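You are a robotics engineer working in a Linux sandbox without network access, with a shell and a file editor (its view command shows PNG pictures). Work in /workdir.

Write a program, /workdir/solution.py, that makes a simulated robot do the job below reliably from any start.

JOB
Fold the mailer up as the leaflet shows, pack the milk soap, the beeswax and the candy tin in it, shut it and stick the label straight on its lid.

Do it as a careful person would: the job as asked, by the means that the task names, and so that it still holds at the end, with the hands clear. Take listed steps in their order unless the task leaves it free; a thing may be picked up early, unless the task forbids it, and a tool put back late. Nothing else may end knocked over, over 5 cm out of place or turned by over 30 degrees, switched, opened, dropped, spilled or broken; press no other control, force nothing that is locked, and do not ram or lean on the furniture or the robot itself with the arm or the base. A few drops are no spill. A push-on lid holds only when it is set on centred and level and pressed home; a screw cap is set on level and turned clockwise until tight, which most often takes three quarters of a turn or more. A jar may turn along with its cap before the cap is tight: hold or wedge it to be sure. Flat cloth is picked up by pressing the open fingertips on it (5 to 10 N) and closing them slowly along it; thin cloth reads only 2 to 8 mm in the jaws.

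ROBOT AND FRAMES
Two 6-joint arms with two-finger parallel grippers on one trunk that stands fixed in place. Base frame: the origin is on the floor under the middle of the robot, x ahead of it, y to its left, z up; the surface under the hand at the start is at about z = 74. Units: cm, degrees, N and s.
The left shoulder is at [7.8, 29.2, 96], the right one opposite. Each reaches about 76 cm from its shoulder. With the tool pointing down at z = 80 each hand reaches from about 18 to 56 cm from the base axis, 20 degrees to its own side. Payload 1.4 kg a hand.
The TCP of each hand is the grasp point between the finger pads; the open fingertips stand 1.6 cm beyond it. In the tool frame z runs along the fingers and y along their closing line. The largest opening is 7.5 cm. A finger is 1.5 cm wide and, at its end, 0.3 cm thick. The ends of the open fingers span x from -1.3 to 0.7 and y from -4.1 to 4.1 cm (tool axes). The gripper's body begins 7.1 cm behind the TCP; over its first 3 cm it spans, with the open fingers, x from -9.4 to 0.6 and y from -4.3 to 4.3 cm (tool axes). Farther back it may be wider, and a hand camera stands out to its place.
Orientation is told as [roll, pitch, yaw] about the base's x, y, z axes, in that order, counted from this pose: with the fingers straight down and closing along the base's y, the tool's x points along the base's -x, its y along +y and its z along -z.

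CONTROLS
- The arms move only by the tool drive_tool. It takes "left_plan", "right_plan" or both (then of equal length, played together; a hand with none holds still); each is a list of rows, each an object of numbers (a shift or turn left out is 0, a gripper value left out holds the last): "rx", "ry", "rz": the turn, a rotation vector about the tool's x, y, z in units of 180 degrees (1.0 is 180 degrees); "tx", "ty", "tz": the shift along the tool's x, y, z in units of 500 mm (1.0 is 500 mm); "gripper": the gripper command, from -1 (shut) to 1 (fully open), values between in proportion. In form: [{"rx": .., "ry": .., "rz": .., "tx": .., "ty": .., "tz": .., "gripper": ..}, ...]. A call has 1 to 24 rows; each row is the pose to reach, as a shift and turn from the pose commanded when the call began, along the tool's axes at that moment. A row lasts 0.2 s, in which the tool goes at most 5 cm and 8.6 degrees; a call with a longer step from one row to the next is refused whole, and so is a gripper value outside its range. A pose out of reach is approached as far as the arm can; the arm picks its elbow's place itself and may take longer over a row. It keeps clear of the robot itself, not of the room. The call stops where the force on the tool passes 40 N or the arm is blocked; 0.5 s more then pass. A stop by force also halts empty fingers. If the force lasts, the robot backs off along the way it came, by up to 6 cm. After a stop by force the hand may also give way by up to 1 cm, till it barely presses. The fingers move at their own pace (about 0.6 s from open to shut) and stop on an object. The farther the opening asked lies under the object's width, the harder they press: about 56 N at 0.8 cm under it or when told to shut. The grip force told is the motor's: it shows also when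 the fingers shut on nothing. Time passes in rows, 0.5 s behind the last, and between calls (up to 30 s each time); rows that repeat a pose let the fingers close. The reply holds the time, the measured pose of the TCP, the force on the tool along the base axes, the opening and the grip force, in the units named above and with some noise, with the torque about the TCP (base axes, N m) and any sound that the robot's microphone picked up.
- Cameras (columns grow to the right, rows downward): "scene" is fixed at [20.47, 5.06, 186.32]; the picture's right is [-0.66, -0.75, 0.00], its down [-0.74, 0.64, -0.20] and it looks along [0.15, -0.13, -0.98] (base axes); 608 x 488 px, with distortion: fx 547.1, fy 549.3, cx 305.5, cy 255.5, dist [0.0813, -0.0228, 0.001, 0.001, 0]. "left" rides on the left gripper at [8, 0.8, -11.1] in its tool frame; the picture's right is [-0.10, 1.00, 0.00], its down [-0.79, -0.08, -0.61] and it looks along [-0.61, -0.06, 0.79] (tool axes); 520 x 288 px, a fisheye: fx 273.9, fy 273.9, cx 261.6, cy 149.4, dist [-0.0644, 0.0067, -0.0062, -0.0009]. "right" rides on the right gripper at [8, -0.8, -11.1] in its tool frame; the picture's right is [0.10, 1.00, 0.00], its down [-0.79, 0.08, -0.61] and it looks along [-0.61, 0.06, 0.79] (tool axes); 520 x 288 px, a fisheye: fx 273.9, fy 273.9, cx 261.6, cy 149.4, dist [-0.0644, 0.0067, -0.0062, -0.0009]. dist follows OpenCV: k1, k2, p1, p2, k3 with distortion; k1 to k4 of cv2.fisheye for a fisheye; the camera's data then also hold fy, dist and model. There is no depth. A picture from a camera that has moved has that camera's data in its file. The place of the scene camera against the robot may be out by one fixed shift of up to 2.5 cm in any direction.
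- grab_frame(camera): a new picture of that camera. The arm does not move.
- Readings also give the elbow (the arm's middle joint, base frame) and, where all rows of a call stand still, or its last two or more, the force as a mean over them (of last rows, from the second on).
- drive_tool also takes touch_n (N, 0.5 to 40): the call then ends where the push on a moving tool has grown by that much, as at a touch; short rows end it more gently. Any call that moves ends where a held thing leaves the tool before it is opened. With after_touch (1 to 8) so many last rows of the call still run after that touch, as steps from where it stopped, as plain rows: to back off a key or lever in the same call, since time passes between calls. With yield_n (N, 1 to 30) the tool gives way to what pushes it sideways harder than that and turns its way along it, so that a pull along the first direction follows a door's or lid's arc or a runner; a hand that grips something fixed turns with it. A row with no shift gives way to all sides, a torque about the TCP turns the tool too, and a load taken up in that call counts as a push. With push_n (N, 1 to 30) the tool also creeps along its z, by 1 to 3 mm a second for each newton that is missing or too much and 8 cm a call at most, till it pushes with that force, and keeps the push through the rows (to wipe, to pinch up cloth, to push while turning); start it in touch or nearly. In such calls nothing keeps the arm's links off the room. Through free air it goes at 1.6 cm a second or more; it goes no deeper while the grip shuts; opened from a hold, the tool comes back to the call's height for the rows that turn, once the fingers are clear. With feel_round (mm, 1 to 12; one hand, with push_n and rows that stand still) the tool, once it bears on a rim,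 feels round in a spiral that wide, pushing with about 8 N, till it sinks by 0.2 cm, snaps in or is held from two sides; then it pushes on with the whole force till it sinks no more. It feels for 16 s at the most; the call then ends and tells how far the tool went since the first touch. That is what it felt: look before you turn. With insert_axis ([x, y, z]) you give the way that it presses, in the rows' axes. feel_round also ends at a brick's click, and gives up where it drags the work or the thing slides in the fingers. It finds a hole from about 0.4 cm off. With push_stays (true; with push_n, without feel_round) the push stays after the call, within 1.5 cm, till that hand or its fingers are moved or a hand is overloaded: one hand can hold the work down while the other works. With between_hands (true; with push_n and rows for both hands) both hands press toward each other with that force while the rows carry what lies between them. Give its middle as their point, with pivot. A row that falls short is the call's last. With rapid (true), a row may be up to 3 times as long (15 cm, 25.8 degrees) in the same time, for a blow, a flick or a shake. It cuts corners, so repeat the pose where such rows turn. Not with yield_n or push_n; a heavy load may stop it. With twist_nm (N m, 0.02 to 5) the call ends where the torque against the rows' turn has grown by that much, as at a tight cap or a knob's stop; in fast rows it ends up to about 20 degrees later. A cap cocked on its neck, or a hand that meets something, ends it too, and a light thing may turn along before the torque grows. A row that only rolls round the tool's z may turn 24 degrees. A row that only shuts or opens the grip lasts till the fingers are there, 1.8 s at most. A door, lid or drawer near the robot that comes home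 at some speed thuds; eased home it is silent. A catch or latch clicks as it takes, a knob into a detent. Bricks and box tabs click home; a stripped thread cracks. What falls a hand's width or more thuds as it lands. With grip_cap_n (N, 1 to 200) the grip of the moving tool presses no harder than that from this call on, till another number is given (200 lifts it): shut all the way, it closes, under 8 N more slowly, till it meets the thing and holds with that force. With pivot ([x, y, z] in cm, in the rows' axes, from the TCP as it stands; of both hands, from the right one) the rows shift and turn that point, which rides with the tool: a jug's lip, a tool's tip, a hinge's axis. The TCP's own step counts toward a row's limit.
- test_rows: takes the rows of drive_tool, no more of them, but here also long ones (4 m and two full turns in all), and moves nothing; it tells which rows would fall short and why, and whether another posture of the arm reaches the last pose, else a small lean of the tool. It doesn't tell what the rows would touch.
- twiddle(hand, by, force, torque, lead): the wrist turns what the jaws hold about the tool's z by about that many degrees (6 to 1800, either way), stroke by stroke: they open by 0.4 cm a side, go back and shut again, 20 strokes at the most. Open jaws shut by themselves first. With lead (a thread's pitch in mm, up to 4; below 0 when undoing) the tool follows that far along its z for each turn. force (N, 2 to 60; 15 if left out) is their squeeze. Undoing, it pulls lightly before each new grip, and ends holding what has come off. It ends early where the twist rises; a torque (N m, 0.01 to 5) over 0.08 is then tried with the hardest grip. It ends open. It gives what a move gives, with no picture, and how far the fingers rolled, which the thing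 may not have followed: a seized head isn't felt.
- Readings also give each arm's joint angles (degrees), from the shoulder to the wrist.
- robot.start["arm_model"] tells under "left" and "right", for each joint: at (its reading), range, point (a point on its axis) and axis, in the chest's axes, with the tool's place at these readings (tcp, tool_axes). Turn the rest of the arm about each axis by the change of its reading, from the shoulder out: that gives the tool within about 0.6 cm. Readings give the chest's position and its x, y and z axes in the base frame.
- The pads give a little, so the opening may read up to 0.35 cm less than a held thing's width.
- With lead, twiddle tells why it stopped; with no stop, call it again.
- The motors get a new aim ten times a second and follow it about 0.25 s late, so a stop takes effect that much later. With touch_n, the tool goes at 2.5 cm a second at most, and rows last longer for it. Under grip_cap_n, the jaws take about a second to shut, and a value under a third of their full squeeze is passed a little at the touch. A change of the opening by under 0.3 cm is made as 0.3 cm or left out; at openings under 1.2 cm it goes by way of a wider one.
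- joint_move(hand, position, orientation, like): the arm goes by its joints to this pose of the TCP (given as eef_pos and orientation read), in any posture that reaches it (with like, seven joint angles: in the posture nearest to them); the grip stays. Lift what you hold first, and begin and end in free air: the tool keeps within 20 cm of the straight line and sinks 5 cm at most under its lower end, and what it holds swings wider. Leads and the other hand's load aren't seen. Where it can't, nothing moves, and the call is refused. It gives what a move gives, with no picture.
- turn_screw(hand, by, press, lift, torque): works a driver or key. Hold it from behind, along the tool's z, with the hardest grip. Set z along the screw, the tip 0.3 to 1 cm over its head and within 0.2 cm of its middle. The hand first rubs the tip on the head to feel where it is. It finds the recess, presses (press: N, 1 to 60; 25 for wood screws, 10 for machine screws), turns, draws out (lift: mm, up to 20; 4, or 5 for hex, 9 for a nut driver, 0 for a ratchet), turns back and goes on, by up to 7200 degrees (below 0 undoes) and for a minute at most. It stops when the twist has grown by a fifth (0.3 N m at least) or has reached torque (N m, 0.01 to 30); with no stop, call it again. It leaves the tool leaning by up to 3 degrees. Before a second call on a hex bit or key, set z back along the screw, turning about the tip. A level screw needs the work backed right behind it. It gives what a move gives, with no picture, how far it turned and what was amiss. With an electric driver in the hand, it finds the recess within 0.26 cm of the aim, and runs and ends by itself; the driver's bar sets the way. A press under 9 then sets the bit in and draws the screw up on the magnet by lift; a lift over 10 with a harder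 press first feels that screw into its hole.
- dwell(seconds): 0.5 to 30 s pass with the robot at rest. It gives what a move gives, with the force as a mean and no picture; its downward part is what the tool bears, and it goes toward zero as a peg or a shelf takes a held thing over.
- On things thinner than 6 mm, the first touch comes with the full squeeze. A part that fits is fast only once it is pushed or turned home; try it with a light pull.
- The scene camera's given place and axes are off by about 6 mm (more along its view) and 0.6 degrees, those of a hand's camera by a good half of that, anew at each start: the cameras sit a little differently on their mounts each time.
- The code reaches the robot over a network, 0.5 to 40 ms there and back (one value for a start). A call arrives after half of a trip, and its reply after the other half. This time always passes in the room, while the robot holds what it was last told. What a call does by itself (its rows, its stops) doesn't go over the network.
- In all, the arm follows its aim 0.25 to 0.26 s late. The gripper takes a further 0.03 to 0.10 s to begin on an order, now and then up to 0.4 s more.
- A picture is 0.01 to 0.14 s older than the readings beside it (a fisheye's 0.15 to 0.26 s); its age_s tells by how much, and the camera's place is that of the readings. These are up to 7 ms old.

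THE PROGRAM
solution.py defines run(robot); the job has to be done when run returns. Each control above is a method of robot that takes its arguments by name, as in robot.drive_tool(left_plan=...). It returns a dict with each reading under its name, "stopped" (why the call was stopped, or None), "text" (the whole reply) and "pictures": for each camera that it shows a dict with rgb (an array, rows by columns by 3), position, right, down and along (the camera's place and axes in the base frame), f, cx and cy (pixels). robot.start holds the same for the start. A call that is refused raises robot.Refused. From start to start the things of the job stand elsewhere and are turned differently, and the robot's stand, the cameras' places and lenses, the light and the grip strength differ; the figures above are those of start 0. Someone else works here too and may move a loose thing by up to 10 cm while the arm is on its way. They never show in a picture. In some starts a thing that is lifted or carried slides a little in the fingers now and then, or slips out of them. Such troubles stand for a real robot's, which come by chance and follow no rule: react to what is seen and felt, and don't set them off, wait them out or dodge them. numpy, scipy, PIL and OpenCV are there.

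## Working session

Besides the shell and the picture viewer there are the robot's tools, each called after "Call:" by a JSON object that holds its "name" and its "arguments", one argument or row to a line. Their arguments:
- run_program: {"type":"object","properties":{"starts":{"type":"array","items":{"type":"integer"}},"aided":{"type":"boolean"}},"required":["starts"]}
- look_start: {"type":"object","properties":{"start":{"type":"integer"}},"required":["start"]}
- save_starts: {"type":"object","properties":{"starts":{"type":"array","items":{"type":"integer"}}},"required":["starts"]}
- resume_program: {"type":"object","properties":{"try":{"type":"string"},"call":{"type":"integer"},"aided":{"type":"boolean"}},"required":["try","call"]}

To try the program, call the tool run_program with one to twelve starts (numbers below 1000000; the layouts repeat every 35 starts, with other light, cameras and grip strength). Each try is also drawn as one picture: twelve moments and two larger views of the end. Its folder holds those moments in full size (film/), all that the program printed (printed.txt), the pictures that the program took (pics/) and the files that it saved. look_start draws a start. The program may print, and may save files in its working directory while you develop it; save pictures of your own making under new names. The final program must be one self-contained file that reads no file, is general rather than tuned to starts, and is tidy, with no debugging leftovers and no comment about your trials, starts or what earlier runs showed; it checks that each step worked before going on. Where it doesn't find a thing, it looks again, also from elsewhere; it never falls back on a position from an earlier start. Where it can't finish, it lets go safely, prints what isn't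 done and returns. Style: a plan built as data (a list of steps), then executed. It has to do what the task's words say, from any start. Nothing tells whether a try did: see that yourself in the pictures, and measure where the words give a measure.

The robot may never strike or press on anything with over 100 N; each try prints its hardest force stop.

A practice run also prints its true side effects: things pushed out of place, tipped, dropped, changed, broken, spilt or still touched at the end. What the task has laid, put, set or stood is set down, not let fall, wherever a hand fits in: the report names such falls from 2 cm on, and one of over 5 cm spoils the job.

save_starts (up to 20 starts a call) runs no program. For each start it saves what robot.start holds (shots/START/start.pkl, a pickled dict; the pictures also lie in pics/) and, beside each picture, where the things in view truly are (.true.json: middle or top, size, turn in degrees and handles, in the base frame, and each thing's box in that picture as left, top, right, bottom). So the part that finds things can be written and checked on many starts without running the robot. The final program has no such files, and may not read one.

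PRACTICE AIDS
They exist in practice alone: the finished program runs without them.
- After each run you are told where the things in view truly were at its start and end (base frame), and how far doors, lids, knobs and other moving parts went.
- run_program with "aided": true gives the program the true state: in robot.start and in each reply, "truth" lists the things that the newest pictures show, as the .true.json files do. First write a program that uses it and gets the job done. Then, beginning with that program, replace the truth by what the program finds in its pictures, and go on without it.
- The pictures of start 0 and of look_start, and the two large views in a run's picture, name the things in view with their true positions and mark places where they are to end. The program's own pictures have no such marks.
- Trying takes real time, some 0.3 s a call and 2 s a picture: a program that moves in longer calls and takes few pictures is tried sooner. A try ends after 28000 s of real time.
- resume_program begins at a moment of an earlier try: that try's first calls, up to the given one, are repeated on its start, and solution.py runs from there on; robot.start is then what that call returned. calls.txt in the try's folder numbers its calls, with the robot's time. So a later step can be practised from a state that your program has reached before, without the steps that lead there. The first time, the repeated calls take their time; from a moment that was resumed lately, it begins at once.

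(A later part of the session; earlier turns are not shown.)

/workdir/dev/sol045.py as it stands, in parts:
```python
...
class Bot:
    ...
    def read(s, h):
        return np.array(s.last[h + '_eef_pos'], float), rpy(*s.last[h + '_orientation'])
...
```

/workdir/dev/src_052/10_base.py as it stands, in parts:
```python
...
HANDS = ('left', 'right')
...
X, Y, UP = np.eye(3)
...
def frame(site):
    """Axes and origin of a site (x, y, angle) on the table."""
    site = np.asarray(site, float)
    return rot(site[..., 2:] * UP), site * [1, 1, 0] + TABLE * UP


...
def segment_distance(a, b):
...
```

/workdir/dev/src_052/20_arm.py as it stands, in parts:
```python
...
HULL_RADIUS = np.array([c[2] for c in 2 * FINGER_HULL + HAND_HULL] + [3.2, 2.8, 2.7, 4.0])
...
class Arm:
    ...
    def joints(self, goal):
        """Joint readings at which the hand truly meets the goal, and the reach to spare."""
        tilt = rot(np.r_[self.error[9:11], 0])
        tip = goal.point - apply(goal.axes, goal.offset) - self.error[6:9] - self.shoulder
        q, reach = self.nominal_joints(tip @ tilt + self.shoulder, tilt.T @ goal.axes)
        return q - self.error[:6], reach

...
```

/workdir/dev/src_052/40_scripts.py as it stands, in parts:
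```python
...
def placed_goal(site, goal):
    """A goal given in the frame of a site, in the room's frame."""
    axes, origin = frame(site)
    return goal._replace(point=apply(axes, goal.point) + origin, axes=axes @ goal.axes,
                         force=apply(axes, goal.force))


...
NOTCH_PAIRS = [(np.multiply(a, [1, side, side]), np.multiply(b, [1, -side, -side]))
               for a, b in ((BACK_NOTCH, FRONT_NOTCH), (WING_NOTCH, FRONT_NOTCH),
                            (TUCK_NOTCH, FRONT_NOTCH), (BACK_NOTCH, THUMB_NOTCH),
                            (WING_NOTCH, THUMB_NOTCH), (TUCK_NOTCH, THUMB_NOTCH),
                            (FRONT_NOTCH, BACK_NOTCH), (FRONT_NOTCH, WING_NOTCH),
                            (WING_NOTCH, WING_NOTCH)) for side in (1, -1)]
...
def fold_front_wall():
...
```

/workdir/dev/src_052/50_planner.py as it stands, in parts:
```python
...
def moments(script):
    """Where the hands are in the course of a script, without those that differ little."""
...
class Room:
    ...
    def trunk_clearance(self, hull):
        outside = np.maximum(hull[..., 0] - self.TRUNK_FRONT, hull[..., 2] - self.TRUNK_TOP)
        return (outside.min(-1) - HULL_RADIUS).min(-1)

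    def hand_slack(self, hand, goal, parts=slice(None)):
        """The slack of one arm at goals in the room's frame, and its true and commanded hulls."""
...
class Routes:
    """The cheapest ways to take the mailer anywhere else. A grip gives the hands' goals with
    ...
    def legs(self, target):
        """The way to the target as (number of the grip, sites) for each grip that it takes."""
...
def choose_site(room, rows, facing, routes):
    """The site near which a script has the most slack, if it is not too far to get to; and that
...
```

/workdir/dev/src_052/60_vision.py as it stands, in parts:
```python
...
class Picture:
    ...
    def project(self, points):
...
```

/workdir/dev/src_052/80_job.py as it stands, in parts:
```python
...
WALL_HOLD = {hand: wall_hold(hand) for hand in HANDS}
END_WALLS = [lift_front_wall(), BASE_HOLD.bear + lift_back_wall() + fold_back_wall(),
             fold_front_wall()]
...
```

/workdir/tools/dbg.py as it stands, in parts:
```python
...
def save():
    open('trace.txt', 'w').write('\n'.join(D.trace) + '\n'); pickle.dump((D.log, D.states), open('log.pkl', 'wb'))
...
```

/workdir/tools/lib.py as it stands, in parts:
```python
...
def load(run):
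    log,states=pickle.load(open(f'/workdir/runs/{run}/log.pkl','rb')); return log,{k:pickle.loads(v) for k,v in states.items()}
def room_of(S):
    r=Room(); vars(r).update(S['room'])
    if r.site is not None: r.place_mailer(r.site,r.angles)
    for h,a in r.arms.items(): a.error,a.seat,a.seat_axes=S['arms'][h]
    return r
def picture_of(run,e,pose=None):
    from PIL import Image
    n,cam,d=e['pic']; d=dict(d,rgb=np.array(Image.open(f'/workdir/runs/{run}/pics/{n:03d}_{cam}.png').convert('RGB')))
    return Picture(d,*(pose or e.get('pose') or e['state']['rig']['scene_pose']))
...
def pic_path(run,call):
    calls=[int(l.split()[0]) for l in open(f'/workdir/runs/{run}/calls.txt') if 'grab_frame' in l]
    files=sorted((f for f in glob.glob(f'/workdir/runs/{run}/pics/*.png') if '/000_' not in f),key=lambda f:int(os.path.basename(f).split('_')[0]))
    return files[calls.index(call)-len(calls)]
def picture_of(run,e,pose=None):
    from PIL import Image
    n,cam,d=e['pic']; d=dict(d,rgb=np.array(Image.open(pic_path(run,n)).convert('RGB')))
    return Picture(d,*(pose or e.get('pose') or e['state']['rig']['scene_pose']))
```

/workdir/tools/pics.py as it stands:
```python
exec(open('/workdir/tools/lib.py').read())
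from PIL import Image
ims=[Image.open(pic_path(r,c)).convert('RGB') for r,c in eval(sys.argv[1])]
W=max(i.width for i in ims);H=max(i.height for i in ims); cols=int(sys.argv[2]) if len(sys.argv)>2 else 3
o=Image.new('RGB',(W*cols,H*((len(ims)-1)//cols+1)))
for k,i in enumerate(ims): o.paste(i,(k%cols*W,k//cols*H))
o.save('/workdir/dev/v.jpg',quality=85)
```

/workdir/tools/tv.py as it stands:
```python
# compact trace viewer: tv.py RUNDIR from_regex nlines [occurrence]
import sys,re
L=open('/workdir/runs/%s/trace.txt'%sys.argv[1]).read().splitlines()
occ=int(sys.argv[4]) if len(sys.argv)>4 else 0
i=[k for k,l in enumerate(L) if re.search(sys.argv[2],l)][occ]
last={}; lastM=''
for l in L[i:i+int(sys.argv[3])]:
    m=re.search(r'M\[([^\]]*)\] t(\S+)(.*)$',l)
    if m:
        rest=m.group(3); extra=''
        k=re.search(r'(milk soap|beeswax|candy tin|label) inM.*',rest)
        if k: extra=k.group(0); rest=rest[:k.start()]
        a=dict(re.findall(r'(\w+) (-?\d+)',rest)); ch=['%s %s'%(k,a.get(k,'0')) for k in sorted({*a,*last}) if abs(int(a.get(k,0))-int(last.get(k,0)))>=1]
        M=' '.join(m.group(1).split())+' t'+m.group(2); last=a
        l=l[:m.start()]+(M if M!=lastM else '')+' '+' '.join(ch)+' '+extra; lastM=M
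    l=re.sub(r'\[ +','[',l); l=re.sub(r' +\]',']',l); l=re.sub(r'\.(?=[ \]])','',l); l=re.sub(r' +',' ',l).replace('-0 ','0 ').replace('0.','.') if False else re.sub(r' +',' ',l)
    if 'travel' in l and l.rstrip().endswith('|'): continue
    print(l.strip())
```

```bash
cd /workdir; python3 tools/tv.py 052_start23 "STEP 21" 75 | cut -c1-210; python3 tools/tv.py 052_start15 "STEP 21" 16 | cut -c1-210
```

```text
777 #333 STEP 21 pack the milk soap
778 #334 r [-5.4 -4.2 3.8] err[-0.2 0.1 0.1] F[-1 -1 2] w0.24 g53 | 43.5 2.2 0 t0 Lbe 90 Lfe 90 Li 90 Lo 90 Lt 90 Rbe 90 Rfe 90 Ri 90 Ro 90 Rt 89 back 89 front 90
780 #335 r [-5.4 -4.2 3.8] err[-0.2 0.1 -0.1] F[-1 -1 1] w3.04 g0 |
781 #336 r [-5.4 -4.2 10] err[-0.1 0.1 -0] F[0 0 -2] w3.04 g0 |
791 #341 SEEN milk soap left [37.3 42.3 -22] d [0.5 0.1 -1]
792 #342 l [-7.2 40.5 3] err[-0.2 -0.1 -0.2] F[-1 -1 1] w6.97 g0 | milk soap inM [-6.7 40 1] yaw -21 tilt 0
793 #343 l [-6.2 40.1 0.8] err[-0.1 -0.1 -0.2] F[-2 0 1] w6.97 g0 | milk soap inM [-6.7 40 1] yaw -21 tilt 0
797 #344 l [-6.2 40.1 0.8] err[0.1 -0.1 -0.2] F[-1 0 1] w4.58 g16 | milk soap inM [-6.7 40 1] yaw -21 tilt 0
799 #345 l [-6.2 40.1 3.8] err[-0.1 -0.2 -0.4] F[-1 1 -3] w4.58 g15 | milk soap inM [-6.9 39.9 3.8] yaw -21 tilt 0
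802 #348 l [-3.4 15.2 4.5] err[0 0 0] F[-1 1 -2] w3.15 g0 | milk soap inM [-3.2 17.2 1] yaw -1 tilt 0
802 #348 TROUBLE stopped in row 1 (left hand): the held thing left the tool; the commanded pose is now the measured one |
804 #350 l [-3.4 15.2 0.9] err[0.2 -0.1 1.3] F[-5 2 11] w0.0 g22 |
806 #351 l [-3.4 15.2 0.9] err[0.5 -0.2 1.3] F[-4 1 10] w1.21 g1 |
807 #352 l [-6 15.1 7.3] err[-0 0 -0.1] F[1 -1 -2] w1.21 g0 |
815 #358 LOOK [43.7 2.2 -0] back 90 | d [0.2 0 -0]
815 #358 SEEN milk soap scene [40.7 19.3 -1] d [0.3 0.1 -1]
815 #358 SEEN beeswax scene [54.9 44.7 -58.5] d [0.4 -0.3 -1.5]
815 #358 SEEN candy tin scene [57.6 59.4 8] d [0.7 -0.1 -56]
815 #358 STEP 21 pack the milk soap
822 #363 SEEN milk soap left [40.6 19.4 0] d [0.2 0.2 0]
823 #364 l [-4.4 17.2 3] err[-0.1 0 0.2] F[-2 -1 1] w7.0 g0 | milk soap inM [3.3 17 1] yaw -1 tilt 0
825 #365 l [-3.1 17.2 0.8] err[-0.1 0 -0.1] F[-1 0 0] w7.0 g0 | milk soap inM [4.7 17 1] yaw -1 tilt 0
831 #366 l [-3.1 17.2 0.8] err[0.2 -0.1 -0.1] F[0 0 1] w0.0 g28 | milk soap inM [4.7 17 1] yaw -1 tilt 0
831 #366 TROUBLE the left hand is 0.0 cm open |
832 #368 l [-3.1 17.2 0.8] err[0.2 -0.1 -0.1] F[1 0 1] w1.21 g0 |
834 #369 l [-6.1 17.2 7] err[-0.1 -0.1 0.2] F[3 0 0] w1.21 g0 |
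840 #374 LOOK [43.7 2.2 0] back 90 | d [0.2 0 0]
840 #374 SEEN milk soap scene [48.5 19.3 -2] d [0.3 0.1 -1]
840 #374 SEEN beeswax scene [54.8 44.7 -55] d [0.3 -0.3 2]
840 #374 SEEN candy tin scene [57.6 59.4 8] d [0.7 -0.1 -56]
840 #374 STEP 21 pack the milk soap
847 #379 SEEN milk soap left [48.6 19.3 -1] d [0.4 0.1 0]
848 #380 l [3.6 17.1 3] err[-0.2 -0.1 0.1] F[-2 1 1] w6.97 g0 | 43.6 2.3 0 t9 milk soap inM [4.6 16.9 1] yaw -1 tilt 0
849 #381 l [4.9 17.1 0.8] err[-0.1 0 -0] F[-2 0 2] w6.97 g0 | 43.7 2.3 -1 t17 milk soap inM [4.2 17 1] yaw 0 tilt 0
853 #382 l [4.9 17.1 0.8] err[0.1 -0 -0] F[-2 0 1] w4.55 g26 | 43.8 2.4 -1 t17 milk soap inM [4.1 16.9 1] yaw 0 tilt 0
854 #383 l [4.9 17.1 3.8] err[-0.2 0.1 -0.4] F[1 0 -2] w4.55 g26 | 44.8 3.2 -11 t0 back 90 milk soap inM [-0 16.4 3.6] yaw 10 tilt 1
856 #385 TROUBLE the mailer has moved |
858 #387 l [-3 15 0.9] err[-0.4 -0 -0.2] F[1 1 1] w4.55 g26 | 44.9 2.9 -11 t0
860 #388 l [-3 15 0.9] err[-0.4 0 -0.2] F[-1 0 1] w5.76 g0 | 45.1 2.1 -9 t0
862 #389 l [-6 15 7.1] err[0 -0.1 0] F[2 -1 -2] w5.76 g0 |
868 #394 LOOK [45.4 2.1 -9.7] back 90 | d [0.3 0 -0.7]
868 #394 SEEN milk soap scene [40 17.3 0] d [0.1 0.1 0]
868 #394 SEEN beeswax scene [54.9 44.9 -54] d [0.4 -0.1 3]
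868 #394 SEEN candy tin scene [57.6 59.4 8] d [0.7 -0.1 -56]
868 #394 STEP 21 pack the milk soap
876 #399 SEEN milk soap left [40.1 17.4 1] d [0.2 0.2 1]
877 #400 l [-8.7 14 3.1] err[-0.3 -0 -0] F[-1 -1 1] w6.95 g0 | milk soap inM [-7.5 14.1 1] yaw 9 tilt 0
878 #401 l [-7.8 14.2 0.8] err[-0.3 0 -0.1] F[-2 0 0] w6.95 g0 | 45.2 2 -9 t0 milk soap inM [-7.6 14.2 1] yaw 9 tilt 0
882 #402 l [-7.8 14.2 0.8] err[-0.1 0 -0] F[-2 -1 0] w4.55 g26 | milk soap inM [-7.6 14.3 1] yaw 10 tilt 0
883 #403 l [-8 14.1 3.7] err[0 0 0] F[-2 0 -1] w3.08 g0 | milk soap inM [-7.9 14.2 1] yaw 10 tilt 0
883 #403 TROUBLE stopped in row 4 (left hand): the held thing left the tool; the commanded pose is now the measured one |
885 #405 l [-8 14.1 0.9] err[-0.1 -0.1 1.2] F[-4 1 12] w0.0 g16 |
887 #406 l [-8 14.1 0.9] err[0.6 -0.2 1.3] F[-4 1 12] w1.21 g0 |
888 #407 l [-10.2 13.7 7.5] err[-0.1 0.1 -0] F[-1 1 -2] w1.21 g0 |
840 #357 STEP 21 pack the milk soap
841 #358 r [-5.4 -4 3.8] err[-0.1 -0.1 -0.2] F[0 0 0] w0.22 g52 | 44.1 -0.4 0 t1 Lbe 90 Lfe 90 Li 91 Lo 90 Lt 88 Rbe 90 Rfe 90 Ri 96 Ro 90 Rt 84 Rw 4 back 90 front 90
843 #359 r [-5.4 -4 3.8] err[-0.1 -0.1 -0.3] F[-1 0 0] w3.04 g0 | 44.1 -0.4 0 t0
844 #360 r [-5.4 -4 10] err[0.1 0.1 0.1] F[-1 0 0] w3.04 g0 |
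853 #364 SEEN milk soap left [37.5 57.7 43.5] d [-0.2 -0 1.5]
854 #365 l [-7.6 56.8 3] err[0.3 -0 0.2] F[-3 -1 2] w7.01 g0 | milk soap inM [-13.8 55.8 1] yaw 40 tilt 0
856 #366 l [-6.7 57.7 0.8] err[0 -0.2 -0.1] F[-2 -2 1] w7.01 g0 | milk soap inM [-13.8 55.8 1] yaw 40 tilt 0
862 #367 l [-6.7 57.7 0.8] err[0.2 0.1 0] F[0 0 1] w0.0 g28 | milk soap inM [-13.8 55.8 1] yaw 40 tilt 0
862 #367 TROUBLE the left hand is 0.0 cm open |
864 #369 l [-6.7 57.7 0.8] err[0.2 0.1 0] F[-2 0 1] w1.22 g0 |
865 #370 l [-8.9 55.6 7] err[0 -0.1 -0.2] F[0 1 0] w1.22 g0 |
873 #375 LOOK [43.8 -0.2 -0.3] back 90 | d [-0.3 0.2 -0.3]
```

```bash
cd /workdir; grep -n "beeswax" runs/052_start13/trace.txt | cut -c1-110 | head; grep -n TROUBLE runs/052_start1[2679]/trace.txt | cut -c1-330; cat tools/turn.py
```

```text
6:  10 #5  SEEN beeswax scene [69.4 28.9 43. ] d [ 0.6  0.4 -2. ]
38: 109 #48  SEEN beeswax scene [69.3 28.8 43.5] d [ 0.5  0.3 -1.5]
41: 117 #51  SEEN beeswax left None 
42: 117 #51 TROUBLE the beeswax is not where it was | M[38.4  9.7 -6. ] t0 
50: 129 #60  SEEN beeswax scene [69.4 28.9 43. ] d [ 0.6  0.4 -2. ]
55: 155 #64  SEEN beeswax left None 
56: 155 #64 TROUBLE the beeswax is not where it was | M[38.4  9.7 -6. ] t0 
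64: 166 #73  SEEN beeswax scene [69.3 28.9 42.5] d [ 0.5  0.4 -2.5]
69: 190 #76  SEEN beeswax left None 
70: 190 #76 TROUBLE the beeswax is not where it was | M[38.4  9.7 -6. ] t0 
runs/052_start12/trace.txt:43: 128 #56 TROUBLE right hand out of reach, approached as far as the arm can: row 18 (row 18: the arm would meet the other arm; short by 0.7 cm and 1.0 degrees) | M[ 43.8   7.3 -35. ] t0 
runs/052_start12/trace.txt:60: 182 #74 TROUBLE right hand out of reach, approached as far as the arm can: row 5 (row 5: the arm would meet the other arm; short by 1.2 cm and 2.0 degrees) | M[ 43.8   7.3 -35. ] t0 
runs/052_start12/trace.txt:77: 235 #92 TROUBLE right hand out of reach, approached as far as the arm can: row 5 (row 5: the arm would meet the other arm; short by 2.0 cm and 3.0 degrees) | M[ 43.8   7.3 -35. ] t0 
runs/052_start12/trace.txt:94: 291 #110 TROUBLE right hand out of reach, approached as far as the arm can: row 9 (row 9: the arm would meet the other arm; short by 1.5 cm and 2.0 degrees) | M[ 43.8   7.3 -35. ] t0 
runs/052_start16/trace.txt:133: 362 #142 TROUBLE right hand out of reach, approached as far as the arm can: row 15 (row 15: the arm would meet the other arm; short by 1.2 cm and 1.0 degrees) | M[ 48.8  12.3 -33. ] t0 
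runs/052_start16/trace.txt:150: 414 #160 TROUBLE right hand out of reach, approached as far as the arm can: row 13 (row 13: the arm would meet the other arm; short by 1.3 cm and 2.0 degrees) | M[ 48.8  12.3 -33. ] t0 
runs/052_start16/trace.txt:167: 463 #178 TROUBLE right hand out of reach, approached as far as the arm can: row 8 (row 8: the arm would meet the other arm; short by 1.7 cm and 3.0 degrees) | M[ 48.8  12.3 -33. ] t0 
runs/052_start16/trace.txt:184: 513 #196 TROUBLE right hand out of reach, approached as far as the arm can: row 13 (row 13: the arm would meet the other arm; short by 1.1 cm and 1.0 degrees) | M[ 48.8  12.3 -33. ] t0 
runs/052_start17/trace.txt:62: 171 #74 TROUBLE right hand out of reach, approached as far as the arm can: row 1 (row 1: the arm would meet the robot's body; short by 1.8 cm and 0.0 degrees) | M[29.5  7.2  4. ] t0 
runs/052_start17/trace.txt:83: 244 #98 TROUBLE right hand out of reach, approached as far as the arm can: row 1 (row 1: the arm would meet the robot's body; short by 2.0 cm and 0.0 degrees) | M[29.5  7.2  4. ] t0 
runs/052_start17/trace.txt:431:1096 #478 TROUBLE stopped in row 2 (right hand): the held thing left the tool; the commanded pose is now the measured one | M[44.6  1.2 -1. ] t0 back 91 front 90 Lbe 90 Lfe 90 Li 86 Lo 90 Lt 93 Lw 88 lid 44 Rbe 90 Rfe 90 Ri 92 Ro 90 Rt 88 Rw 88 tuck 116
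runs/052_start17/trace.txt:445:1137 #497 TROUBLE the left hand is 0.0 cm open | M[44.6  0.8 -1. ] t0 back 90 front 90 Lbe 90 Lfe 90 Li 86 Lo 90 Lt 93 Lw 87 lid 34 Rbe 90 Rfe 90 Ri 92 Ro 90 Rt 88 Rw 87 tuck 70
runs/052_start17/trace.txt:459:1174 #515 TROUBLE the left hand is 0.0 cm open | M[44.6  0.8 -1. ] t0 back 90 front 90 Lbe 90 Lfe 90 Li 86 Lo 90 Lt 93 Lw 87 lid 34 Rbe 90 Rfe 90 Ri 92 Ro 90 Rt 88 Rw 87 tuck 70
runs/052_start17/trace.txt:473:1213 #532 TROUBLE the left hand is 0.0 cm open | M[44.6  0.8 -1. ] t0 back 90 front 90 Lbe 90 Lfe 90 Li 86 Lo 90 Lt 93 Lw 87 lid 34 Rbe 90 Rfe 90 Ri 92 Ro 90 Rt 88 Rw 87 tuck 70
runs/052_start19/trace.txt:157: 427 #186 TROUBLE right hand out of reach, approached as far as the arm can: row 17 (row 17: the arm would meet the other arm; short by 0.7 cm and 1.0 degrees) | M[39.8  8.9 99. ] t0 back 85 front 107 Lbe -14 Rbe -14
runs/052_start19/trace.txt:184: 493 #213 TROUBLE the front stands at only 45 degrees | M[38.7 13.7 98. ] t0 back 76 front 45 Lbe -14 Rbe -14
runs/052_start19/trace.txt:205: 540 #234 TROUBLE the front stands at only 49 degrees | M[38.7 13.7 98. ] t0 back 76 front 50 Lbe -14 Rbe -14
runs/052_start19/trace.txt:226: 591 #256 TROUBLE the front stands at only 50 degrees | M[38.7 13.7 98. ] t0 back 76 front 51 Lbe -14 Rbe -14
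exec(open('/workdir/tools/drag.py').read().split("if __name__")[0])
spins=eval(sys.argv[2]); rows=[row for s in END_WALLS for row in moments(s)]
for s in eval(sys.argv[1]):
    r=randerr(troom(s),s); r.place_mailer(tsite(truth(s)['mailer']),FLAT); t=time.time()
    ways=list(product(range(len(NOTCH_PAIRS)),spins)); grips=[partial(in_notches,r.arms,NOTCH_PAIRS[k],sp) for k,sp in ways]
    routes=Routes(r,grips); target,sl=choose_site(r,rows,90,routes); t=time.time()-t; o=''
    for g,sites in routes.legs(target):
        sc=slide_blank(grips[g],sites); m=moments(sc)
        ms=min(r.hands_slack({h:stack([row[h]]) for h in row})[0] for row in m); G=grips[g](sites); d=''
        for h in HANDS:
            A=r.arms[h]; q=A.joints(G[h])[0]; dp=np.diff(G[h].point,axis=0); rat=[]
            for qq,v in zip(q,dp):
                p,J=jac(A,qq,ZERO); C=J/KD@J.T; rat.append(C[2,:2]@unit(v[:2])/C[2,2])
            rat=np.array(rat); rr=norm((G[h].point-A.shoulder)[:,:2])
            d+=' %s r%.0f>%.0f d%.1f/%.0fcm'%(h[0],rr[0],rr[-1],rat.max(),norm(dp)[rat>.55].sum())
        o+=' | %s→%s sl%.1f'%(ways[g],sites[-1].round().astype(int),ms)+d
    print(s,r.site.round().astype(int),'e%.0f %.0fs c%.0f s%.1f'%(r.near,t,routes.cost(target),sl),o,flush=True)
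```

```bash
cd /workdir; python3 tools/tv.py 052_start12 "STEP 2 " 16 | cut -c1-200;  python3 tools/tv.py 052_start12 "STEP 2 " 10 1| cut -c1-200; echo; sed -n 120,134p runs/052_start16/trace.txt | cut -c1-190 | sed 's/  */ /g'; echo;  sed -n 56,63p runs/052_start17/trace.txt | cut -c1-190 | sed 's/  */ /g'; echo; sed -n 147,184p runs/052_start19/trace.txt | cut -c1-150 | sed 's/  */ /g'; python3 tools/pics.py "[('052_start12',57),('052_start16',143),('052_start19',187),('052_start17',75),('052_start13',51),('052_start13',48)]" 3
```

```text
70 #37 STEP 2 turn the blank across the table
70 #37 SITE [42 8 90] 1.0
87 #38 travel l [56.9 37.9 81.7] | 43.8 7.3 -35 t0
88 #40 SEEN candy tin left [61.7 39 7] d [-0.2 1.6 -64]
89 #41 l [-3 35 3] err[-0.1 0 0.1] F[-4 -3 0] w7.5 g0 | candy tin inM [-2.4 35 0.9] yaw -74 tilt 0
90 #42 l [-2.1 35.8 0.8] err[-0.1 0.1 0] F[-3 -3 1] w7.5 g0 | candy tin inM [-2.4 35 0.9] yaw -74 tilt 0
95 #43 l [-2.1 35.8 0.8] err[0.1 0.3 0.1] F[-1 -2 1] w4.79 g12 | candy tin inM [-2.5 35.1 0.9] yaw -74 tilt 0
96 #44 l [-2.1 35.8 3.8] err[-0.3 -0.1 -0.6] F[-1 0 -1] w4.79 g12 | candy tin inM [-2.9 34.7 3.1] yaw -74 tilt 2
100 #46 l [-16.4 51.4 0.8] err[-0.3 0 0.1] F[-1 -2 0] w4.79 g12 | candy tin inM [-16.8 50.3 0.9] yaw -53 tilt 0
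102 #47 l [-16.4 51.4 0.8] err[-0.4 -0.1 -0.6] F[-2 -2 0] w7.29 g0 | candy tin inM [-16.8 50.3 0.9] yaw -53 tilt 0
103 #48 l [-17.7 48.7 6] err[0.1 -0.1 -0] F[2 4 -1] w7.29 g0 | candy tin inM [-16.8 50.3 0.9] yaw -53 tilt 0
108 #50 LOOK [42.8 8.5 -35.2] | d [-1 1.2 -0.2]
108 #50 SEEN milk soap scene [63.7 50.3 -94] d [-1.5 1 -2]
108 #50 SEEN beeswax scene [46.5 55.9 55.5] d [-1.1 0.9 1.5]
150 #68 STEP 2 turn the blank across the table
150 #68 SITE [42 8 90] 1.0
168 #69 travel l [21.6 45.6 99] | 43.8 7.3 -35 t0
182 #74 TROUBLE right hand out of reach, approached as far as the arm can: row 5 (row 5: the arm would meet the other arm; short by 1.2 cm and 2.0 degrees) |
184 #76 l [7.7 16.2 5] err[0.1 -0.2 0.2] F[1 0 0] w1.2 g0 |
185 #77 l [6.3 15.7 11.8] err[-0.2 -0.1 -0.4] F[-2 -1 -2] w1.2 g0 |
193 #80 r [-6.6 -5.3 7.4] err[-0 0.1 -0] F[0 -1 0] w1.41 g0 |

 296 #125 SITE [46. 10. 96.] 0.88
 311 #126 travel l [46.5 33.6 78.9] | M[ 49. 14.8 -20. ] t0 
 318 #128 travel r [49.8 -2.1 79. ] | M[ 49. 14.8 -20. ] t0 
 319 #130 l [-7.7 16.2 1.1] err[-0. -0.3 0. ] F[-2 -1 1] w0.08 g0 r [ 7.7 -16.2 1.2] err[ 0.1 0. -0.1] F[1 0 2] w0.0 g43 | M[ 49. 14.8 -20. ] t0 
 321 #131 l [-6.3 14.8 -0.1] err[-0.5 -0.3 -0. ] F[-2 4 3] w0.08 g0 r [ 6.3 -14.8 -0. ] err[-0.1 0.3 0. ] F[ 0 -5 4] w0.0 g43 | M[ 49. 14.8 -20. ] t0 
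 322 #132 l [-2.2 13.4 -0.1] err[-0.3 -0.1 -0. ] F[-6 1 3] w0.07 g0 r [ 3.9 -18.1 -0.1] err[-0.4 0.2 0.1] F[ 1 -3 4] w0.0 g43 | M[ 48.8 12.4 -33. ] t0 
 324 #133 l [-2.8 14.4 1.9] err[-0.1 0.1 0. ] F[-4 -2 1] w0.08 g0 r [ 4.5 -19.1 1.9] err[-0.2 -0.1 -0.6] F[0 0 0] w0.0 g43 | M[ 48.8 12.3 -33. ] t0 
 325 #134 l [-2.8 14.4 5.9] err[-0. 0.1 -0.3] F[ 0 -1 -2] w0.08 g0 r [ 4.5 -19.1 5.9] err[-0. 0. -0.2] F[2 1 0] w0.0 g43 | M[ 48.8 12.3 -33. ] t0 
 330 #135 travel l [21.6 45.6 99. ] | M[ 48.8 12.3 -33. ] t0 
 336 #137 travel r [ 21.6 -45.6 99. ] | M[ 48.8 12.3 -33. ] t0 
 336 #138 LOOK [ 47.9 13.2 -32.9] | d [-0.9 0.9 0.1] M[ 48.8 12.3 -33. ] t0 
 336 #138 SITE [46. 10. 96.] 0.88
 353 #140 travel l [63.2 22.7 79.1] | M[ 48.8 12.3 -33. ] t0 
 362 #142 TROUBLE right hand out of reach, approached as far as the arm can: row 15 (row 15: the arm would meet the other arm; short by 1.2 cm and 1.0 degrees) | M[ 48.8 12.3 -33. ] t0 
 364 #144 l [ 7.7 16.2 5.1] err[-0.1 -0.3 0.1] F[1 0 0] w1.28 g0 | M[ 48.8 12.3 -33. ] t0 

 148 #66 SEEN candy tin left [54.7 55.3 9.5] d [ 1.5 -1.7 -9.5]
 156 #68 travel l [21.6 45.6 99. ] | M[29.5 7.2 4. ] t0 
 156 #69 travel r [ 21.6 -45.6 99. ] | M[29.5 7.2 4. ] t0 
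 162 #70 travel l [54.4 17.2 78.9] | M[29.5 7.2 4. ] t0 
 170 #72 travel r [ 23.9 -11. 78.9] | M[29.5 7.2 4. ] t0 
 171 #74 l [24.5 9.5 1.1] err[0. 0. 0.] F[-1 1 2] w0.0 g40 r [ -7.9 -16. 3. ] err[0. 0. 0.] F[ 0 -1 1] w0.0 g43 | M[29.5 7.2 4. ] t0 
 171 #74 TROUBLE right hand out of reach, approached as far as the arm can: row 1 (row 1: the arm would meet the robot's body; short by 1.8 cm and 0.0 degrees) | M[29.5 7.2 4. ] t0 
 172 #76 l [24.5 9.5 1.1] err[-0.1 -0. -0.2] F[0 1 0] w1.2 g0 | M[29.5 7.2 4. ] t0 

 401 #176 STEP 7 fold the front wall up
 405 #177 r [-14.1 -0.1 7. ] err[-0.1 0. -0.2] F[0 1 0] w0.0 g39 | M[39.8 8.9 99. ] t0 back 86 front 18 Lbe -14 Rbe -14 
 409 #178 travel r [ 21.6 -45.6 99. ] | M[39.8 8.9 99. ] t0 back 86 front 18 Lbe -14 Rbe -14
 414 #179 travel l [39.5 5.1 83. ] | M[39.8 8.9 99. ] t0 back 86 front 18 Lbe -14 Rbe -14
 415 #181 l [-3. 0. 3.] err[-0.1 -0. -0.1] F[1 1 1] w0.03 g0 | M[39.8 8.9 99. ] t0 back 86 front 18 Lbe -14 Rbe -14 
 416 #182 l [2. 0. 1.3] err[-0.1 -0. -0.1] F[1 2 1] w0.03 g0 | M[39.8 8.9 99. ] t0 back 86 front 18 Lbe -14 Rbe -14 
 419 #183 l [2. 0. 0.3] err[-0.2 0.3 0. ] F[ 2 2 24] w0.03 g0 | M[39.8 8.9 99. ] t0 back 86 front 18 Lbe -14 Rbe -14 
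 423 #184 travel r [42.4 -6.3 78. ] | M[39.8 8.9 99. ] t0 back 85 front 18 Lbe -14 Rbe -14
 424 #185 r [-13.6 -0. 1. ] err[0.2 0. 0. ] F[0 1 1] w0.0 g38 | M[39.8 8.9 99. ] t0 back 85 front 18 Lbe -14 Rbe -14 
 427 #186 r [-4. 0.2 5.1] err[0. 0. 0.] F[-4 2 2] w0.0 g38 | M[39.8 8.9 99. ] t0 back 85 front 107 Lbe -14 Rbe -14 
 427 #186 TROUBLE right hand out of reach, approached as far as the arm can: row 17 (row 17: the arm would meet the other arm; short by 0.7 cm and 1.0
 430 #188 l [2. 0. 0.3] err[-0. -0.2 0.3] F[0 0 2] w1.26 g0 | M[39.2 12.7 99. ] t0 back 82 front 71 Lbe -14 Rbe -14 
 431 #189 l [2.1 1.9 7. ] err[ 0.1 0. -0.2] F[ 0 -2 0] w1.23 g0 | M[38.9 13.7 98. ] t0 back 82 front 55 Lbe -14 Rbe -14 
 437 #190 travel l [21.6 45.6 99. ] | M[38.9 13.8 98. ] t0 back 82 front 55 Lbe -14 Rbe -14
 439 #192 r [-4. 0.2 5.1] err[0.8 0.1 0.2] F[0 1 1] w1.19 g0 | M[38.9 14. 99. ] t0 back 81 front 49 Lbe -14 Rbe -14 
 441 #193 r [-8.6 0.2 10. ] err[ 0.9 0.3 -0.5] F[ 1 1 -1] w1.19 g0 | M[38.7 13.7 98. ] t0 back 81 front 49 Lbe -14 Rbe -14 
 445 #194 travel r [ 21.6 -45.6 99. ] | M[38.7 13.7 98. ] t0 back 81 front 49 Lbe -14 Rbe -14
 449 #196 travel l [ 0.3 51.3 99. ] | M[38.7 13.7 98. ] t0 back 81 front 49 Lbe -14 Rbe -14
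 449 #197 LOOK [ 38.7 14.4 -262.1] back 84 front 25 | d [ 0. 0.7 -0.1] M[38.7 13.7 98. ] t0 back 81 front 49 Lbe -14 Rbe -14
 449 #197 SEEN milk soap scene [57. 58.9 31. ] d [ 0.2 -1. 1. ]
 449 #197 SEEN beeswax scene [38.4 58.3 43. ] d [-0.1 -1.2 0. ]
 449 #197 SEEN candy tin scene [50.3 52.1 -2.5] d [ 0.1 -1. 40.5]
 449 #197 STEP 7 fold the front wall up
 456 #198 travel l [38.1 11.3 83. ] | M[38.7 13.7 98. ] t0 back 81 front 49 Lbe -14 Rbe -14
 457 #200 l [-3. 0. 3.] err[0.1 0.2 0.1] F[1 2 0] w0.0 g38 | M[38.7 13.7 98. ] t0 back 81 front 49 Lbe -14 Rbe -14 
 458 #201 l [2. 0. 1.3] err[-0.1 -0. 0.2] F[-1 0 1] w0.0 g39 | M[38.7 13.7 98. ] t0 back 78 front 49 Lbe -14 Rbe -14 
 460 #202 l [2. 0. 0.3] err[-0.3 0.4 0.1] F[ 2 0 24] w0.0 g39 | M[38.7 13.7 98. ] t0 back 76 front 49 Lbe -14 Rbe -14 
 465 #203 travel r [40.7 -0.1 78. ] | M[38.7 13.7 98. ] t0 back 76 front 49 Lbe -14 Rbe -14
 466 #204 r [-13.7 0. 1. ] err[ 0.1 0.1 -0.1] F[0 3 2] w0.0 g36 | M[38.7 13.7 98. ] t0 back 76 front 49 Lbe -14 Rbe -14 
 470 #205 r [-2.6 -0. 4.4] err[ 0.6 0.8 -0.9] F[-1 1 1] w0.0 g37 | M[38.7 13.7 98. ] t0 back 76 front 55 Lbe -14 Rbe -14 
 472 #206 r [-1.5 -0. 3.3] err[-0.6 0.8 -3. ] F[-3 0 6] w0.0 g36 | M[38.7 13.7 98. ] t0 back 76 front 43 Lbe -14 Rbe -14 
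 481 #208 r [-7.4 0. 5. ] err[-0.2 -0.1 -0.4] F[ 1 0 -1] w0.0 g36 | M[38.7 13.7 98. ] t0 back 76 front 45 Lbe -14 Rbe -14 
 482 #209 r [-15.7 0. 9. ] err[-0.2 0. -0.2] F[ 0 1 -2] w0.0 g37 | M[38.7 13.7 98. ] t0 back 76 front 45 Lbe -14 Rbe -14 
 484 #210 l [-1. 1. 10.] err[-0. 0. -0.] F[ 0 -1 -1] w0.0 g38 | M[38.7 13.7 98. ] t0 back 76 front 45 Lbe -14 Rbe -14 
 489 #211 travel l [21.6 45.6 99. ] | M[38.7 13.7 98. ] t0 back 76 front 45 Lbe -14 Rbe -14
 493 #212 travel r [ 21.6 -45.6 99. ] | M[38.7 13.7 98. ] t0 back 76 front 45 Lbe -14 Rbe -14
 493 #213 LOOK [ 38.9 12.9 -261.6] back 75 front 45 | d [ 0.2 -0.8 0.4] M[38.7 13.7 98. ] t0 back 76 front 45 Lbe -14 Rbe -14
 493 #213 TROUBLE the front stands at only 45 degrees | M[38.7 13.7 98. ] t0 back 76 front 45 Lbe -14 Rbe -14
```

View /workdir/dev/v.jpg

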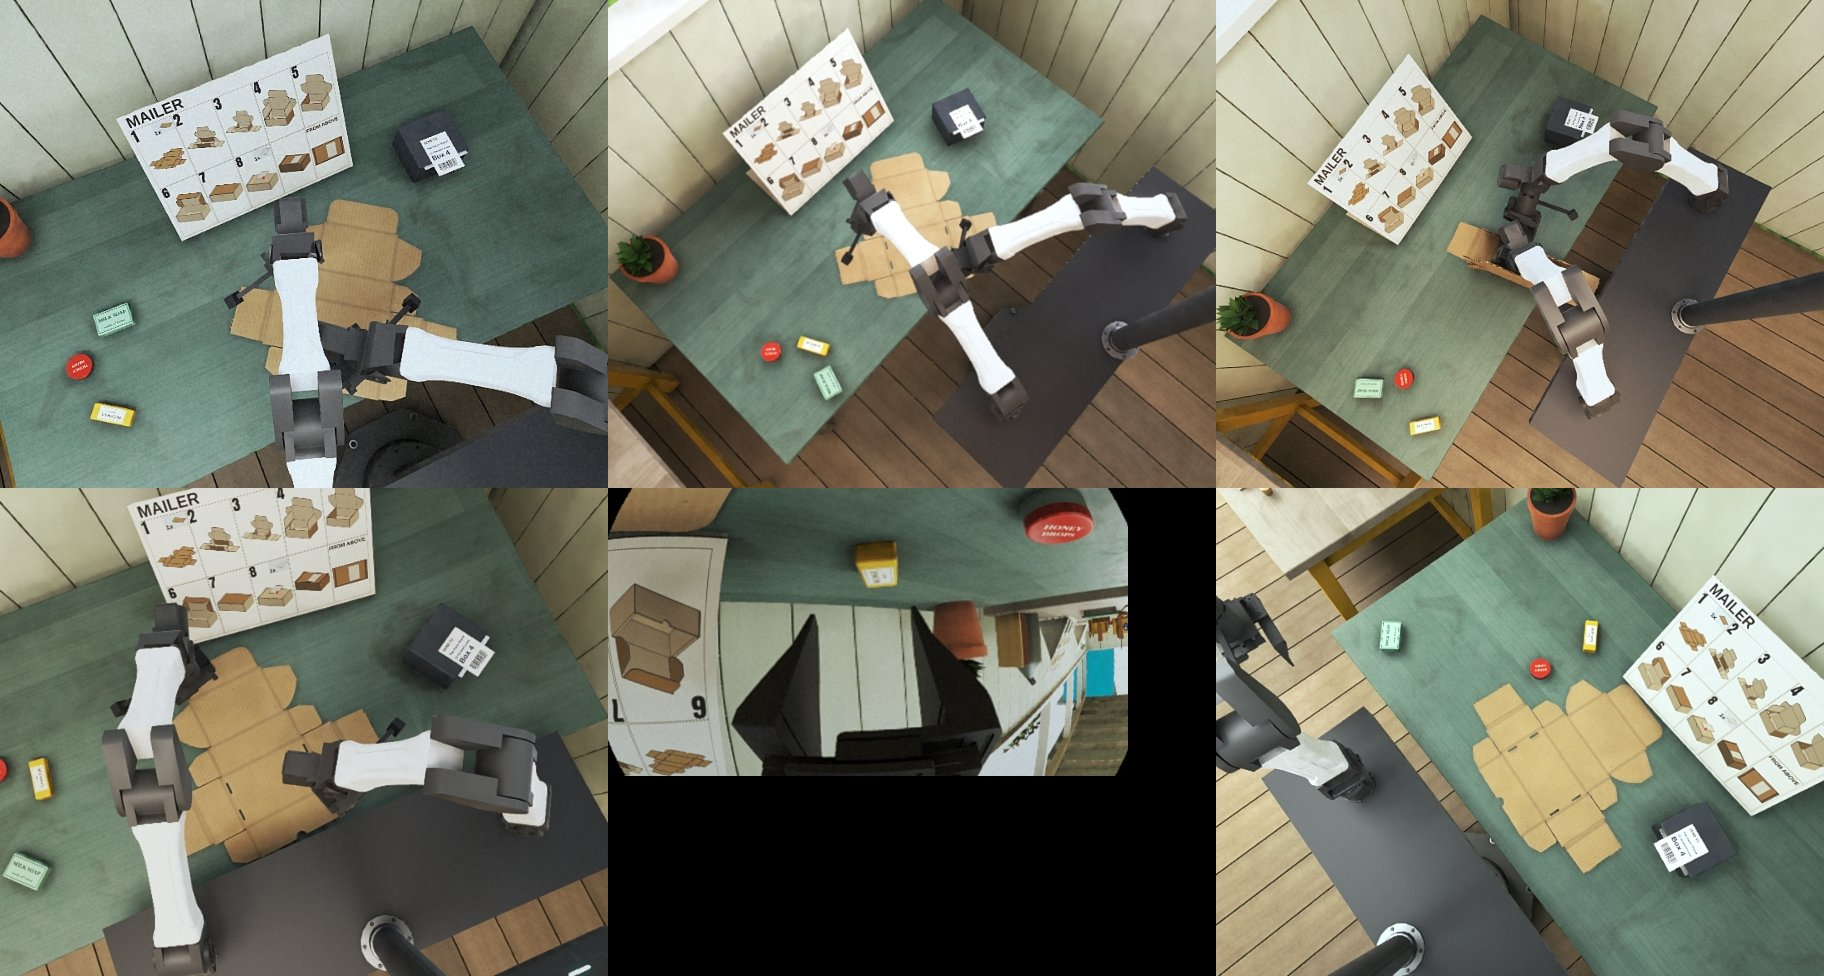

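```bash
cd /workdir; cat > /tmp/c.py <<'E'
exec(open('tools/lib.py').read())
NAMES=['f%d'%k for k in range(8)]+['body','rail-','rail+','stalk','cam','wrist','w5','knuckle','fore','upper']
def pairs(a,b,n=3):
    d=segment_distance(a[:,None],b[None])-HULL_RADIUS[:,None]-HULL_RADIUS
    return [(NAMES[i],NAMES[j],round(d[i,j],1)) for i,j in zip(*np.unravel_index(np.argsort(d.ravel())[:n],d.shape))]
if __name__=='__main__':
  rows=[row for s in END_WALLS+[WALL_HOLD['left'].take] for row in moments(s)]
  for run,call in (('052_start12',60),('052_start16',145),('052_start17',76)):
    log,st=load(run); key=min(k for k in st if k[0]==2 and k[1]>call); r=room_of(st[key]); print(run,key,r.site)
    ways=list(product(range(len(NOTCH_PAIRS)),(60,-30))); grips=[partial(in_notches,r.arms,NOTCH_PAIRS[k],sp) for k,sp in ways]
    routes=Routes(r,grips); target,sl=choose_site(r,rows,90,routes); g,sites=routes.legs(target)[0]; print(ways[g],NOTCH_PAIRS[ways[g][0]],sites[-1])
    for pose in ((2,5,0,0),(2,1.2,0,0),(0,0,4,3)):
        G=grips[g](sites[0],*pose); H={h:r.hand_slack(h,G[h]) for h in HANDS}
        print(pose,'told',pairs(H['left'][2],H['right'][2]),'trunk',r.trunk_clearance(H['right'][2]).round(1), [r.arms[h].joints(G[h])[0].round() for h in HANDS])
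        t=H['right'][2]; o=np.maximum(t[...,0]-16.6,t[...,2]-86).min(-1)-HULL_RADIUS; print('    ',NAMES[o.argmin()],t[o.argmin()].round(1).tolist())
E
python3 /tmp/c.py
```

```text
052_start12 (2, 68) [ 42.76   8.52 -35.2 ]
(6, 60) (array([ 6.3, 14.8, 45. ]), array([ -11.7,   -0. , -180. ])) [42.76 11.02 36.8 ]
(2, 5, 0, 0) told [('upper', 'knuckle', np.float64(-0.1)), ('upper', 'fore', np.float64(0.5)), ('upper', 'w5', np.float64(1.0))] trunk 6.0 [array([ 19.,  66.,  42.,  57.,  91., -54.]), array([ 63.,  62.,  50.,  57.,  90., -61.])]
     upper [[6.9, -28.2, 96.0], [17.5, -7.4, 108.3]]
(2, 1.2, 0, 0) told [('upper', 'knuckle', np.float64(0.7)), ('upper', 'fore', np.float64(1.6)), ('fore', 'knuckle', np.float64(3.0))] trunk 6.0 [array([ 19.,  68.,  47.,  51.,  91., -54.]), array([ 63.,  65.,  54.,  51.,  90., -61.])]
     upper [[6.9, -28.2, 96.0], [17.7, -6.9, 107.2]]
(0, 0, 4, 3) told [('upper', 'knuckle', np.float64(1.4)), ('upper', 'fore', np.float64(2.4)), ('fore', 'knuckle', np.float64(2.7))] trunk 6.0 [array([ 20.,  69.,  47.,  53.,  91., -54.]), array([ 61.,  66.,  54.,  50.,  90., -61.])]
     upper [[7.0, -28.3, 96.0], [19.2, -7.2, 106.3]]
052_start16 (2, 154) [ 47.9   13.23 -32.89]
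(6, 60) (array([ 6.3, 14.8, 45. ]), array([ -11.7,   -0. , -180. ])) [47.9  13.23 63.11]
(2, 5, 0, 0) told [('upper', 'w5', np.float64(-0.6)), ('fore', 'w5', np.float64(0.4)), ('upper', 'knuckle', np.float64(3.9))] trunk 6.0 [array([ 12.,  66.,  44.,  48.,  90., -55.]), array([ 63.,  59.,  58.,  34.,  91., -58.])]
     upper [[6.9, -28.2, 96.0], [17.2, -8.0, 109.5]]
(2, 1.2, 0, 0) told [('upper', 'w5', np.float64(1.7)), ('fore', 'w5', np.float64(2.7)), ('upper', 'knuckle', np.float64(4.5))] trunk 6.0 [array([ 12.,  69.,  48.,  42.,  90., -55.]), array([ 63.,  63.,  61.,  28.,  91., -58.])]
     upper [[6.9, -28.2, 96.0], [17.5, -7.3, 108.2]]
(0, 0, 4, 3) told [('fore', 'w5', np.float64(2.5)), ('upper', 'w5', np.float64(3.6)), ('upper', 'knuckle', np.float64(5.4))] trunk 6.0 [array([ 13.,  69.,  49.,  45.,  90., -55.]), array([ 61.,  64.,  61.,  27.,  91., -58.])]
     upper [[7.0, -28.3, 96.0], [19.0, -7.6, 107.3]]
052_start17 (2, 90) [30.45  5.71  3.98]
(4, 60) (array([23.4,  8.3, 50. ]), array([  -6.3,  -14.8, -135. ])) [35.45  8.21 51.98]
(2, 5, 0, 0) told [('upper', 'w5', np.float64(16.8)), ('fore', 'w5', np.float64(17.7)), ('upper', 'knuckle', np.float64(19.2))] trunk 2.2 [array([ 17.,  60.,  55.,  62.,  88., -60.]), array([ 57.,  23., 119.,  44.,  87., -52.])]
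     rail- [[18.0, -1.7, 89.4], [24.2, 0.5, 88.7]]
(2, 1.2, 0, 0) told [('upper', 'w5', np.float64(18.0)), ('fore', 'w5', np.float64(18.8)), ('upper', 'knuckle', np.float64(19.5))] trunk 0.2 [array([ 17.,  63.,  58.,  56.,  88., -60.]), array([ 57.,  29., 121.,  36.,  87., -52.])]
     rail- [[18.0, -1.6, 85.6], [24.2, 0.5, 84.8]]
(0, 0, 4, 3) told [('fore', 'w5', np.float64(13.6)), ('upper', 'w5', np.float64(14.3)), ('upper', 'knuckle', np.float64(16.2))] trunk 2.8 [array([ 19.,  64.,  59.,  55.,  88., -60.]), array([ 57.,  34., 116.,  36.,  87., -53.])]
     rail- [[20.6, 1.7, 84.5], [26.8, 4.0, 84.5]]
```

```bash
cd /workdir; cat > /tmp/d.py <<'E'
exec(open('/tmp/c.py').read().split("if __name__")[0])
import glob
for run in sorted(glob.glob('runs/052_start*')+glob.glob('runs/049_start*')):
    run=run[5:]; log,st=load(run); keys=[k for k in st if k[0]==7]
    if not keys: continue
    S=st[min(keys)]; r=room_of(S); rows=[row for row in moments(fold_front_wall()) if len(row)==2]
    best=[]
    for k,row in enumerate(rows):
        H={h:r.hand_slack(h,placed_goal(r.site,row[h])) for h in HANDS}
        p=pairs(H['left'][2],H['right'][2],1)[0]; t=pairs(H['left'][1],H['right'][1],1)[0]; best.append((float(p[2]),k,p[:2],row['right'].point.round(1).tolist(),float(t[2])))
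    print(run,r.site.round(1),min(best), 'true min',min(b[-1] for b in best))
    if run=='052_start19': print(*best[2:14],sep='\n')
E
python3 /tmp/d.py; grep -n "SITE" runs/052_start19/trace.txt
```

```text
049_start0 [38.   2.9 81.7] (1.7, 15, ('rail-', 'f5'), [-1.5, 0.0, 3.3], 2.3) true min 2.3
049_start1 [36.3 -2.3 92.7] (1.4, 15, ('w5', 'rail+'), [-1.5, 0.0, 3.3], 2.3) true min 2.3
049_start10 [38.4 12.1 79.1] (1.2, 10, ('rail-', 'f5'), [-3.8, 0.0, 5.0], 4.0) true min 2.3
049_start11 [40.3  4.4 81.4] (0.4, 15, ('rail-', 'f5'), [-1.5, 0.0, 3.3], 2.3) true min 2.3
049_start2 [39.9  4.  81.7] (1.7, 15, ('rail-', 'f4'), [-1.5, 0.0, 3.3], 2.3) true min 2.3
049_start3 [42.4 10.3 84.1] (-0.1, 15, ('rail-', 'f5'), [-1.5, 0.0, 3.3], 2.3) true min 2.3
049_start4 [40.8  1.  87.4] (1.3, 15, ('rail-', 'f5'), [-1.5, 0.0, 3.3], 2.3) true min 2.3
049_start7 [37.5  0.8 85.4] (1.1, 15, ('w5', 'rail+'), [-1.5, 0.0, 3.3], 2.3) true min 2.3
049_start8 [37.2  5.3 84.9] (1.3, 15, ('rail-', 'f5'), [-1.5, 0.0, 3.3], 2.3) true min 2.3
049_start9 [38.2 14.  89.2] (0.5, 15, ('rail-', 'f5'), [-1.5, 0.0, 3.3], 2.3) true min 2.3
052_start14 [39.2  3.4 83.2] (1.0, 15, ('rail-', 'f5'), [-1.5, 0.0, 3.3], 2.3) true min 2.3
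052_start15 [38.9 15.  87. ] (0.8, 9, ('rail-', 'f5'), [-5.1, 0.0, 5.3], 4.9) true min 2.3
052_start17 [39.7 11.2 84.5] (1.1, 15, ('rail-', 'f5'), [-1.5, 0.0, 3.3], 2.3) true min 2.3
052_start18 [39.1  6.  93.9] (1.6, 15, ('w5', 'rail+'), [-1.5, 0.0, 3.3], 2.3) true min 2.3
052_start19 [  39.9    8.2 -260.5] (0.4, 15, ('w5', 'rail+'), [-1.5, 0.0, 3.3], 2.3) true min 2.3
(10.2, 2, ('rail-', 'f5'), [-10.8, 0.0, 0.8], 11.8)
(8.4, 3, ('rail-', 'f4'), [-10.7, 0.0, 1.4], 11.5)
(6.8, 4, ('rail-', 'f4'), [-10.5, 0.0, 2.1], 11.0)
(5.7, 5, ('rail-', 'f4'), [-9.8, 0.0, 3.3], 9.7)
(4.6, 6, ('rail-', 'f5'), [-8.9, 0.0, 4.2], 8.4)
(3.5, 7, ('rail-', 'f5'), [-7.7, 0.0, 4.9], 7.1)
(2.5, 8, ('rail-', 'f5'), [-6.4, 0.0, 5.3], 5.9)
(1.5, 9, ('rail-', 'f5'), [-5.1, 0.0, 5.3], 4.9)
(0.9, 10, ('rail-', 'f5'), [-3.8, 0.0, 5.0], 4.0)
(0.8, 11, ('w5', 'rail+'), [-2.6, 0.0, 4.4], 3.2)
(1.8, 12, ('rail-', 'f5'), [-2.0, 0.0, 3.8], 2.7)
(2.6, 13, ('rail-', 'f7'), [-1.5, 0.0, 3.3], 2.3)
052_start20 [39.7 13.8 83.6] (1.4, 10, ('rail-', 'f5'), [-3.8, 0.0, 5.0], 4.0) true min 2.3
052_start21 [45.6  3.4 77.3] (0.9, 15, ('rail-', 'f4'), [-1.5, 0.0, 3.3], 2.3) true min 2.3
052_start22 [  43.9    9.7 -260. ] (1.5, 15, ('rail-', 'f5'), [-1.5, 0.0, 3.3], 2.3) true min 2.3
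052_start23 [40.1  3.6 89.1] (0.7, 15, ('rail-', 'f5'), [-1.5, 0.0, 3.3], 2.3) true min 2.3
24:  68 #36  SITE [40. 10. 96.] 0.75
67: 159 #75  SITE [40. 10. 96.] 0.75
78: 202 #87  SITE [40. 10. 96.] 0.75
```

```bash
cd /workdir; grep -h "has moved" runs/049*/trace.txt runs/052*/trace.txt | cut -c1-80; cat > /tmp/e.py <<'E'
exec(open('tools/lib.py').read())
from PIL import Image
o=Image.new('RGB',(1800,600))
for k,(run,c) in enumerate((('052_start18',470),('052_start18',484),('052_start20',468))):
    log,st=load(run); e=[e for e in log if e['pic'][0]==c][0]; P=picture_of(run,e); r=room_of(e['state']); u,v=P.project(frame(r.site)[1]+8*UP)
    o.paste(Image.open(pic_path(run,c)).convert('RGB').crop((int(u)-75,int(v)-75,int(u)+75,int(v)+75)).resize((600,600),Image.BICUBIC),(600*k,0))
o.save('dev/v.jpg')
E
grep grab_frame runs/052_start20/calls.txt | tail -4; python3 /tmp/e.py
```

```text
 856 #385 TROUBLE the mailer has moved | M[ 44.8   3.2 -11. ] t0 back 90 front 9
463 1014.2 s grab_frame
468 1026.4 s grab_frame
482 1059.2 s grab_frame
493 1092.0 s grab_frame
```

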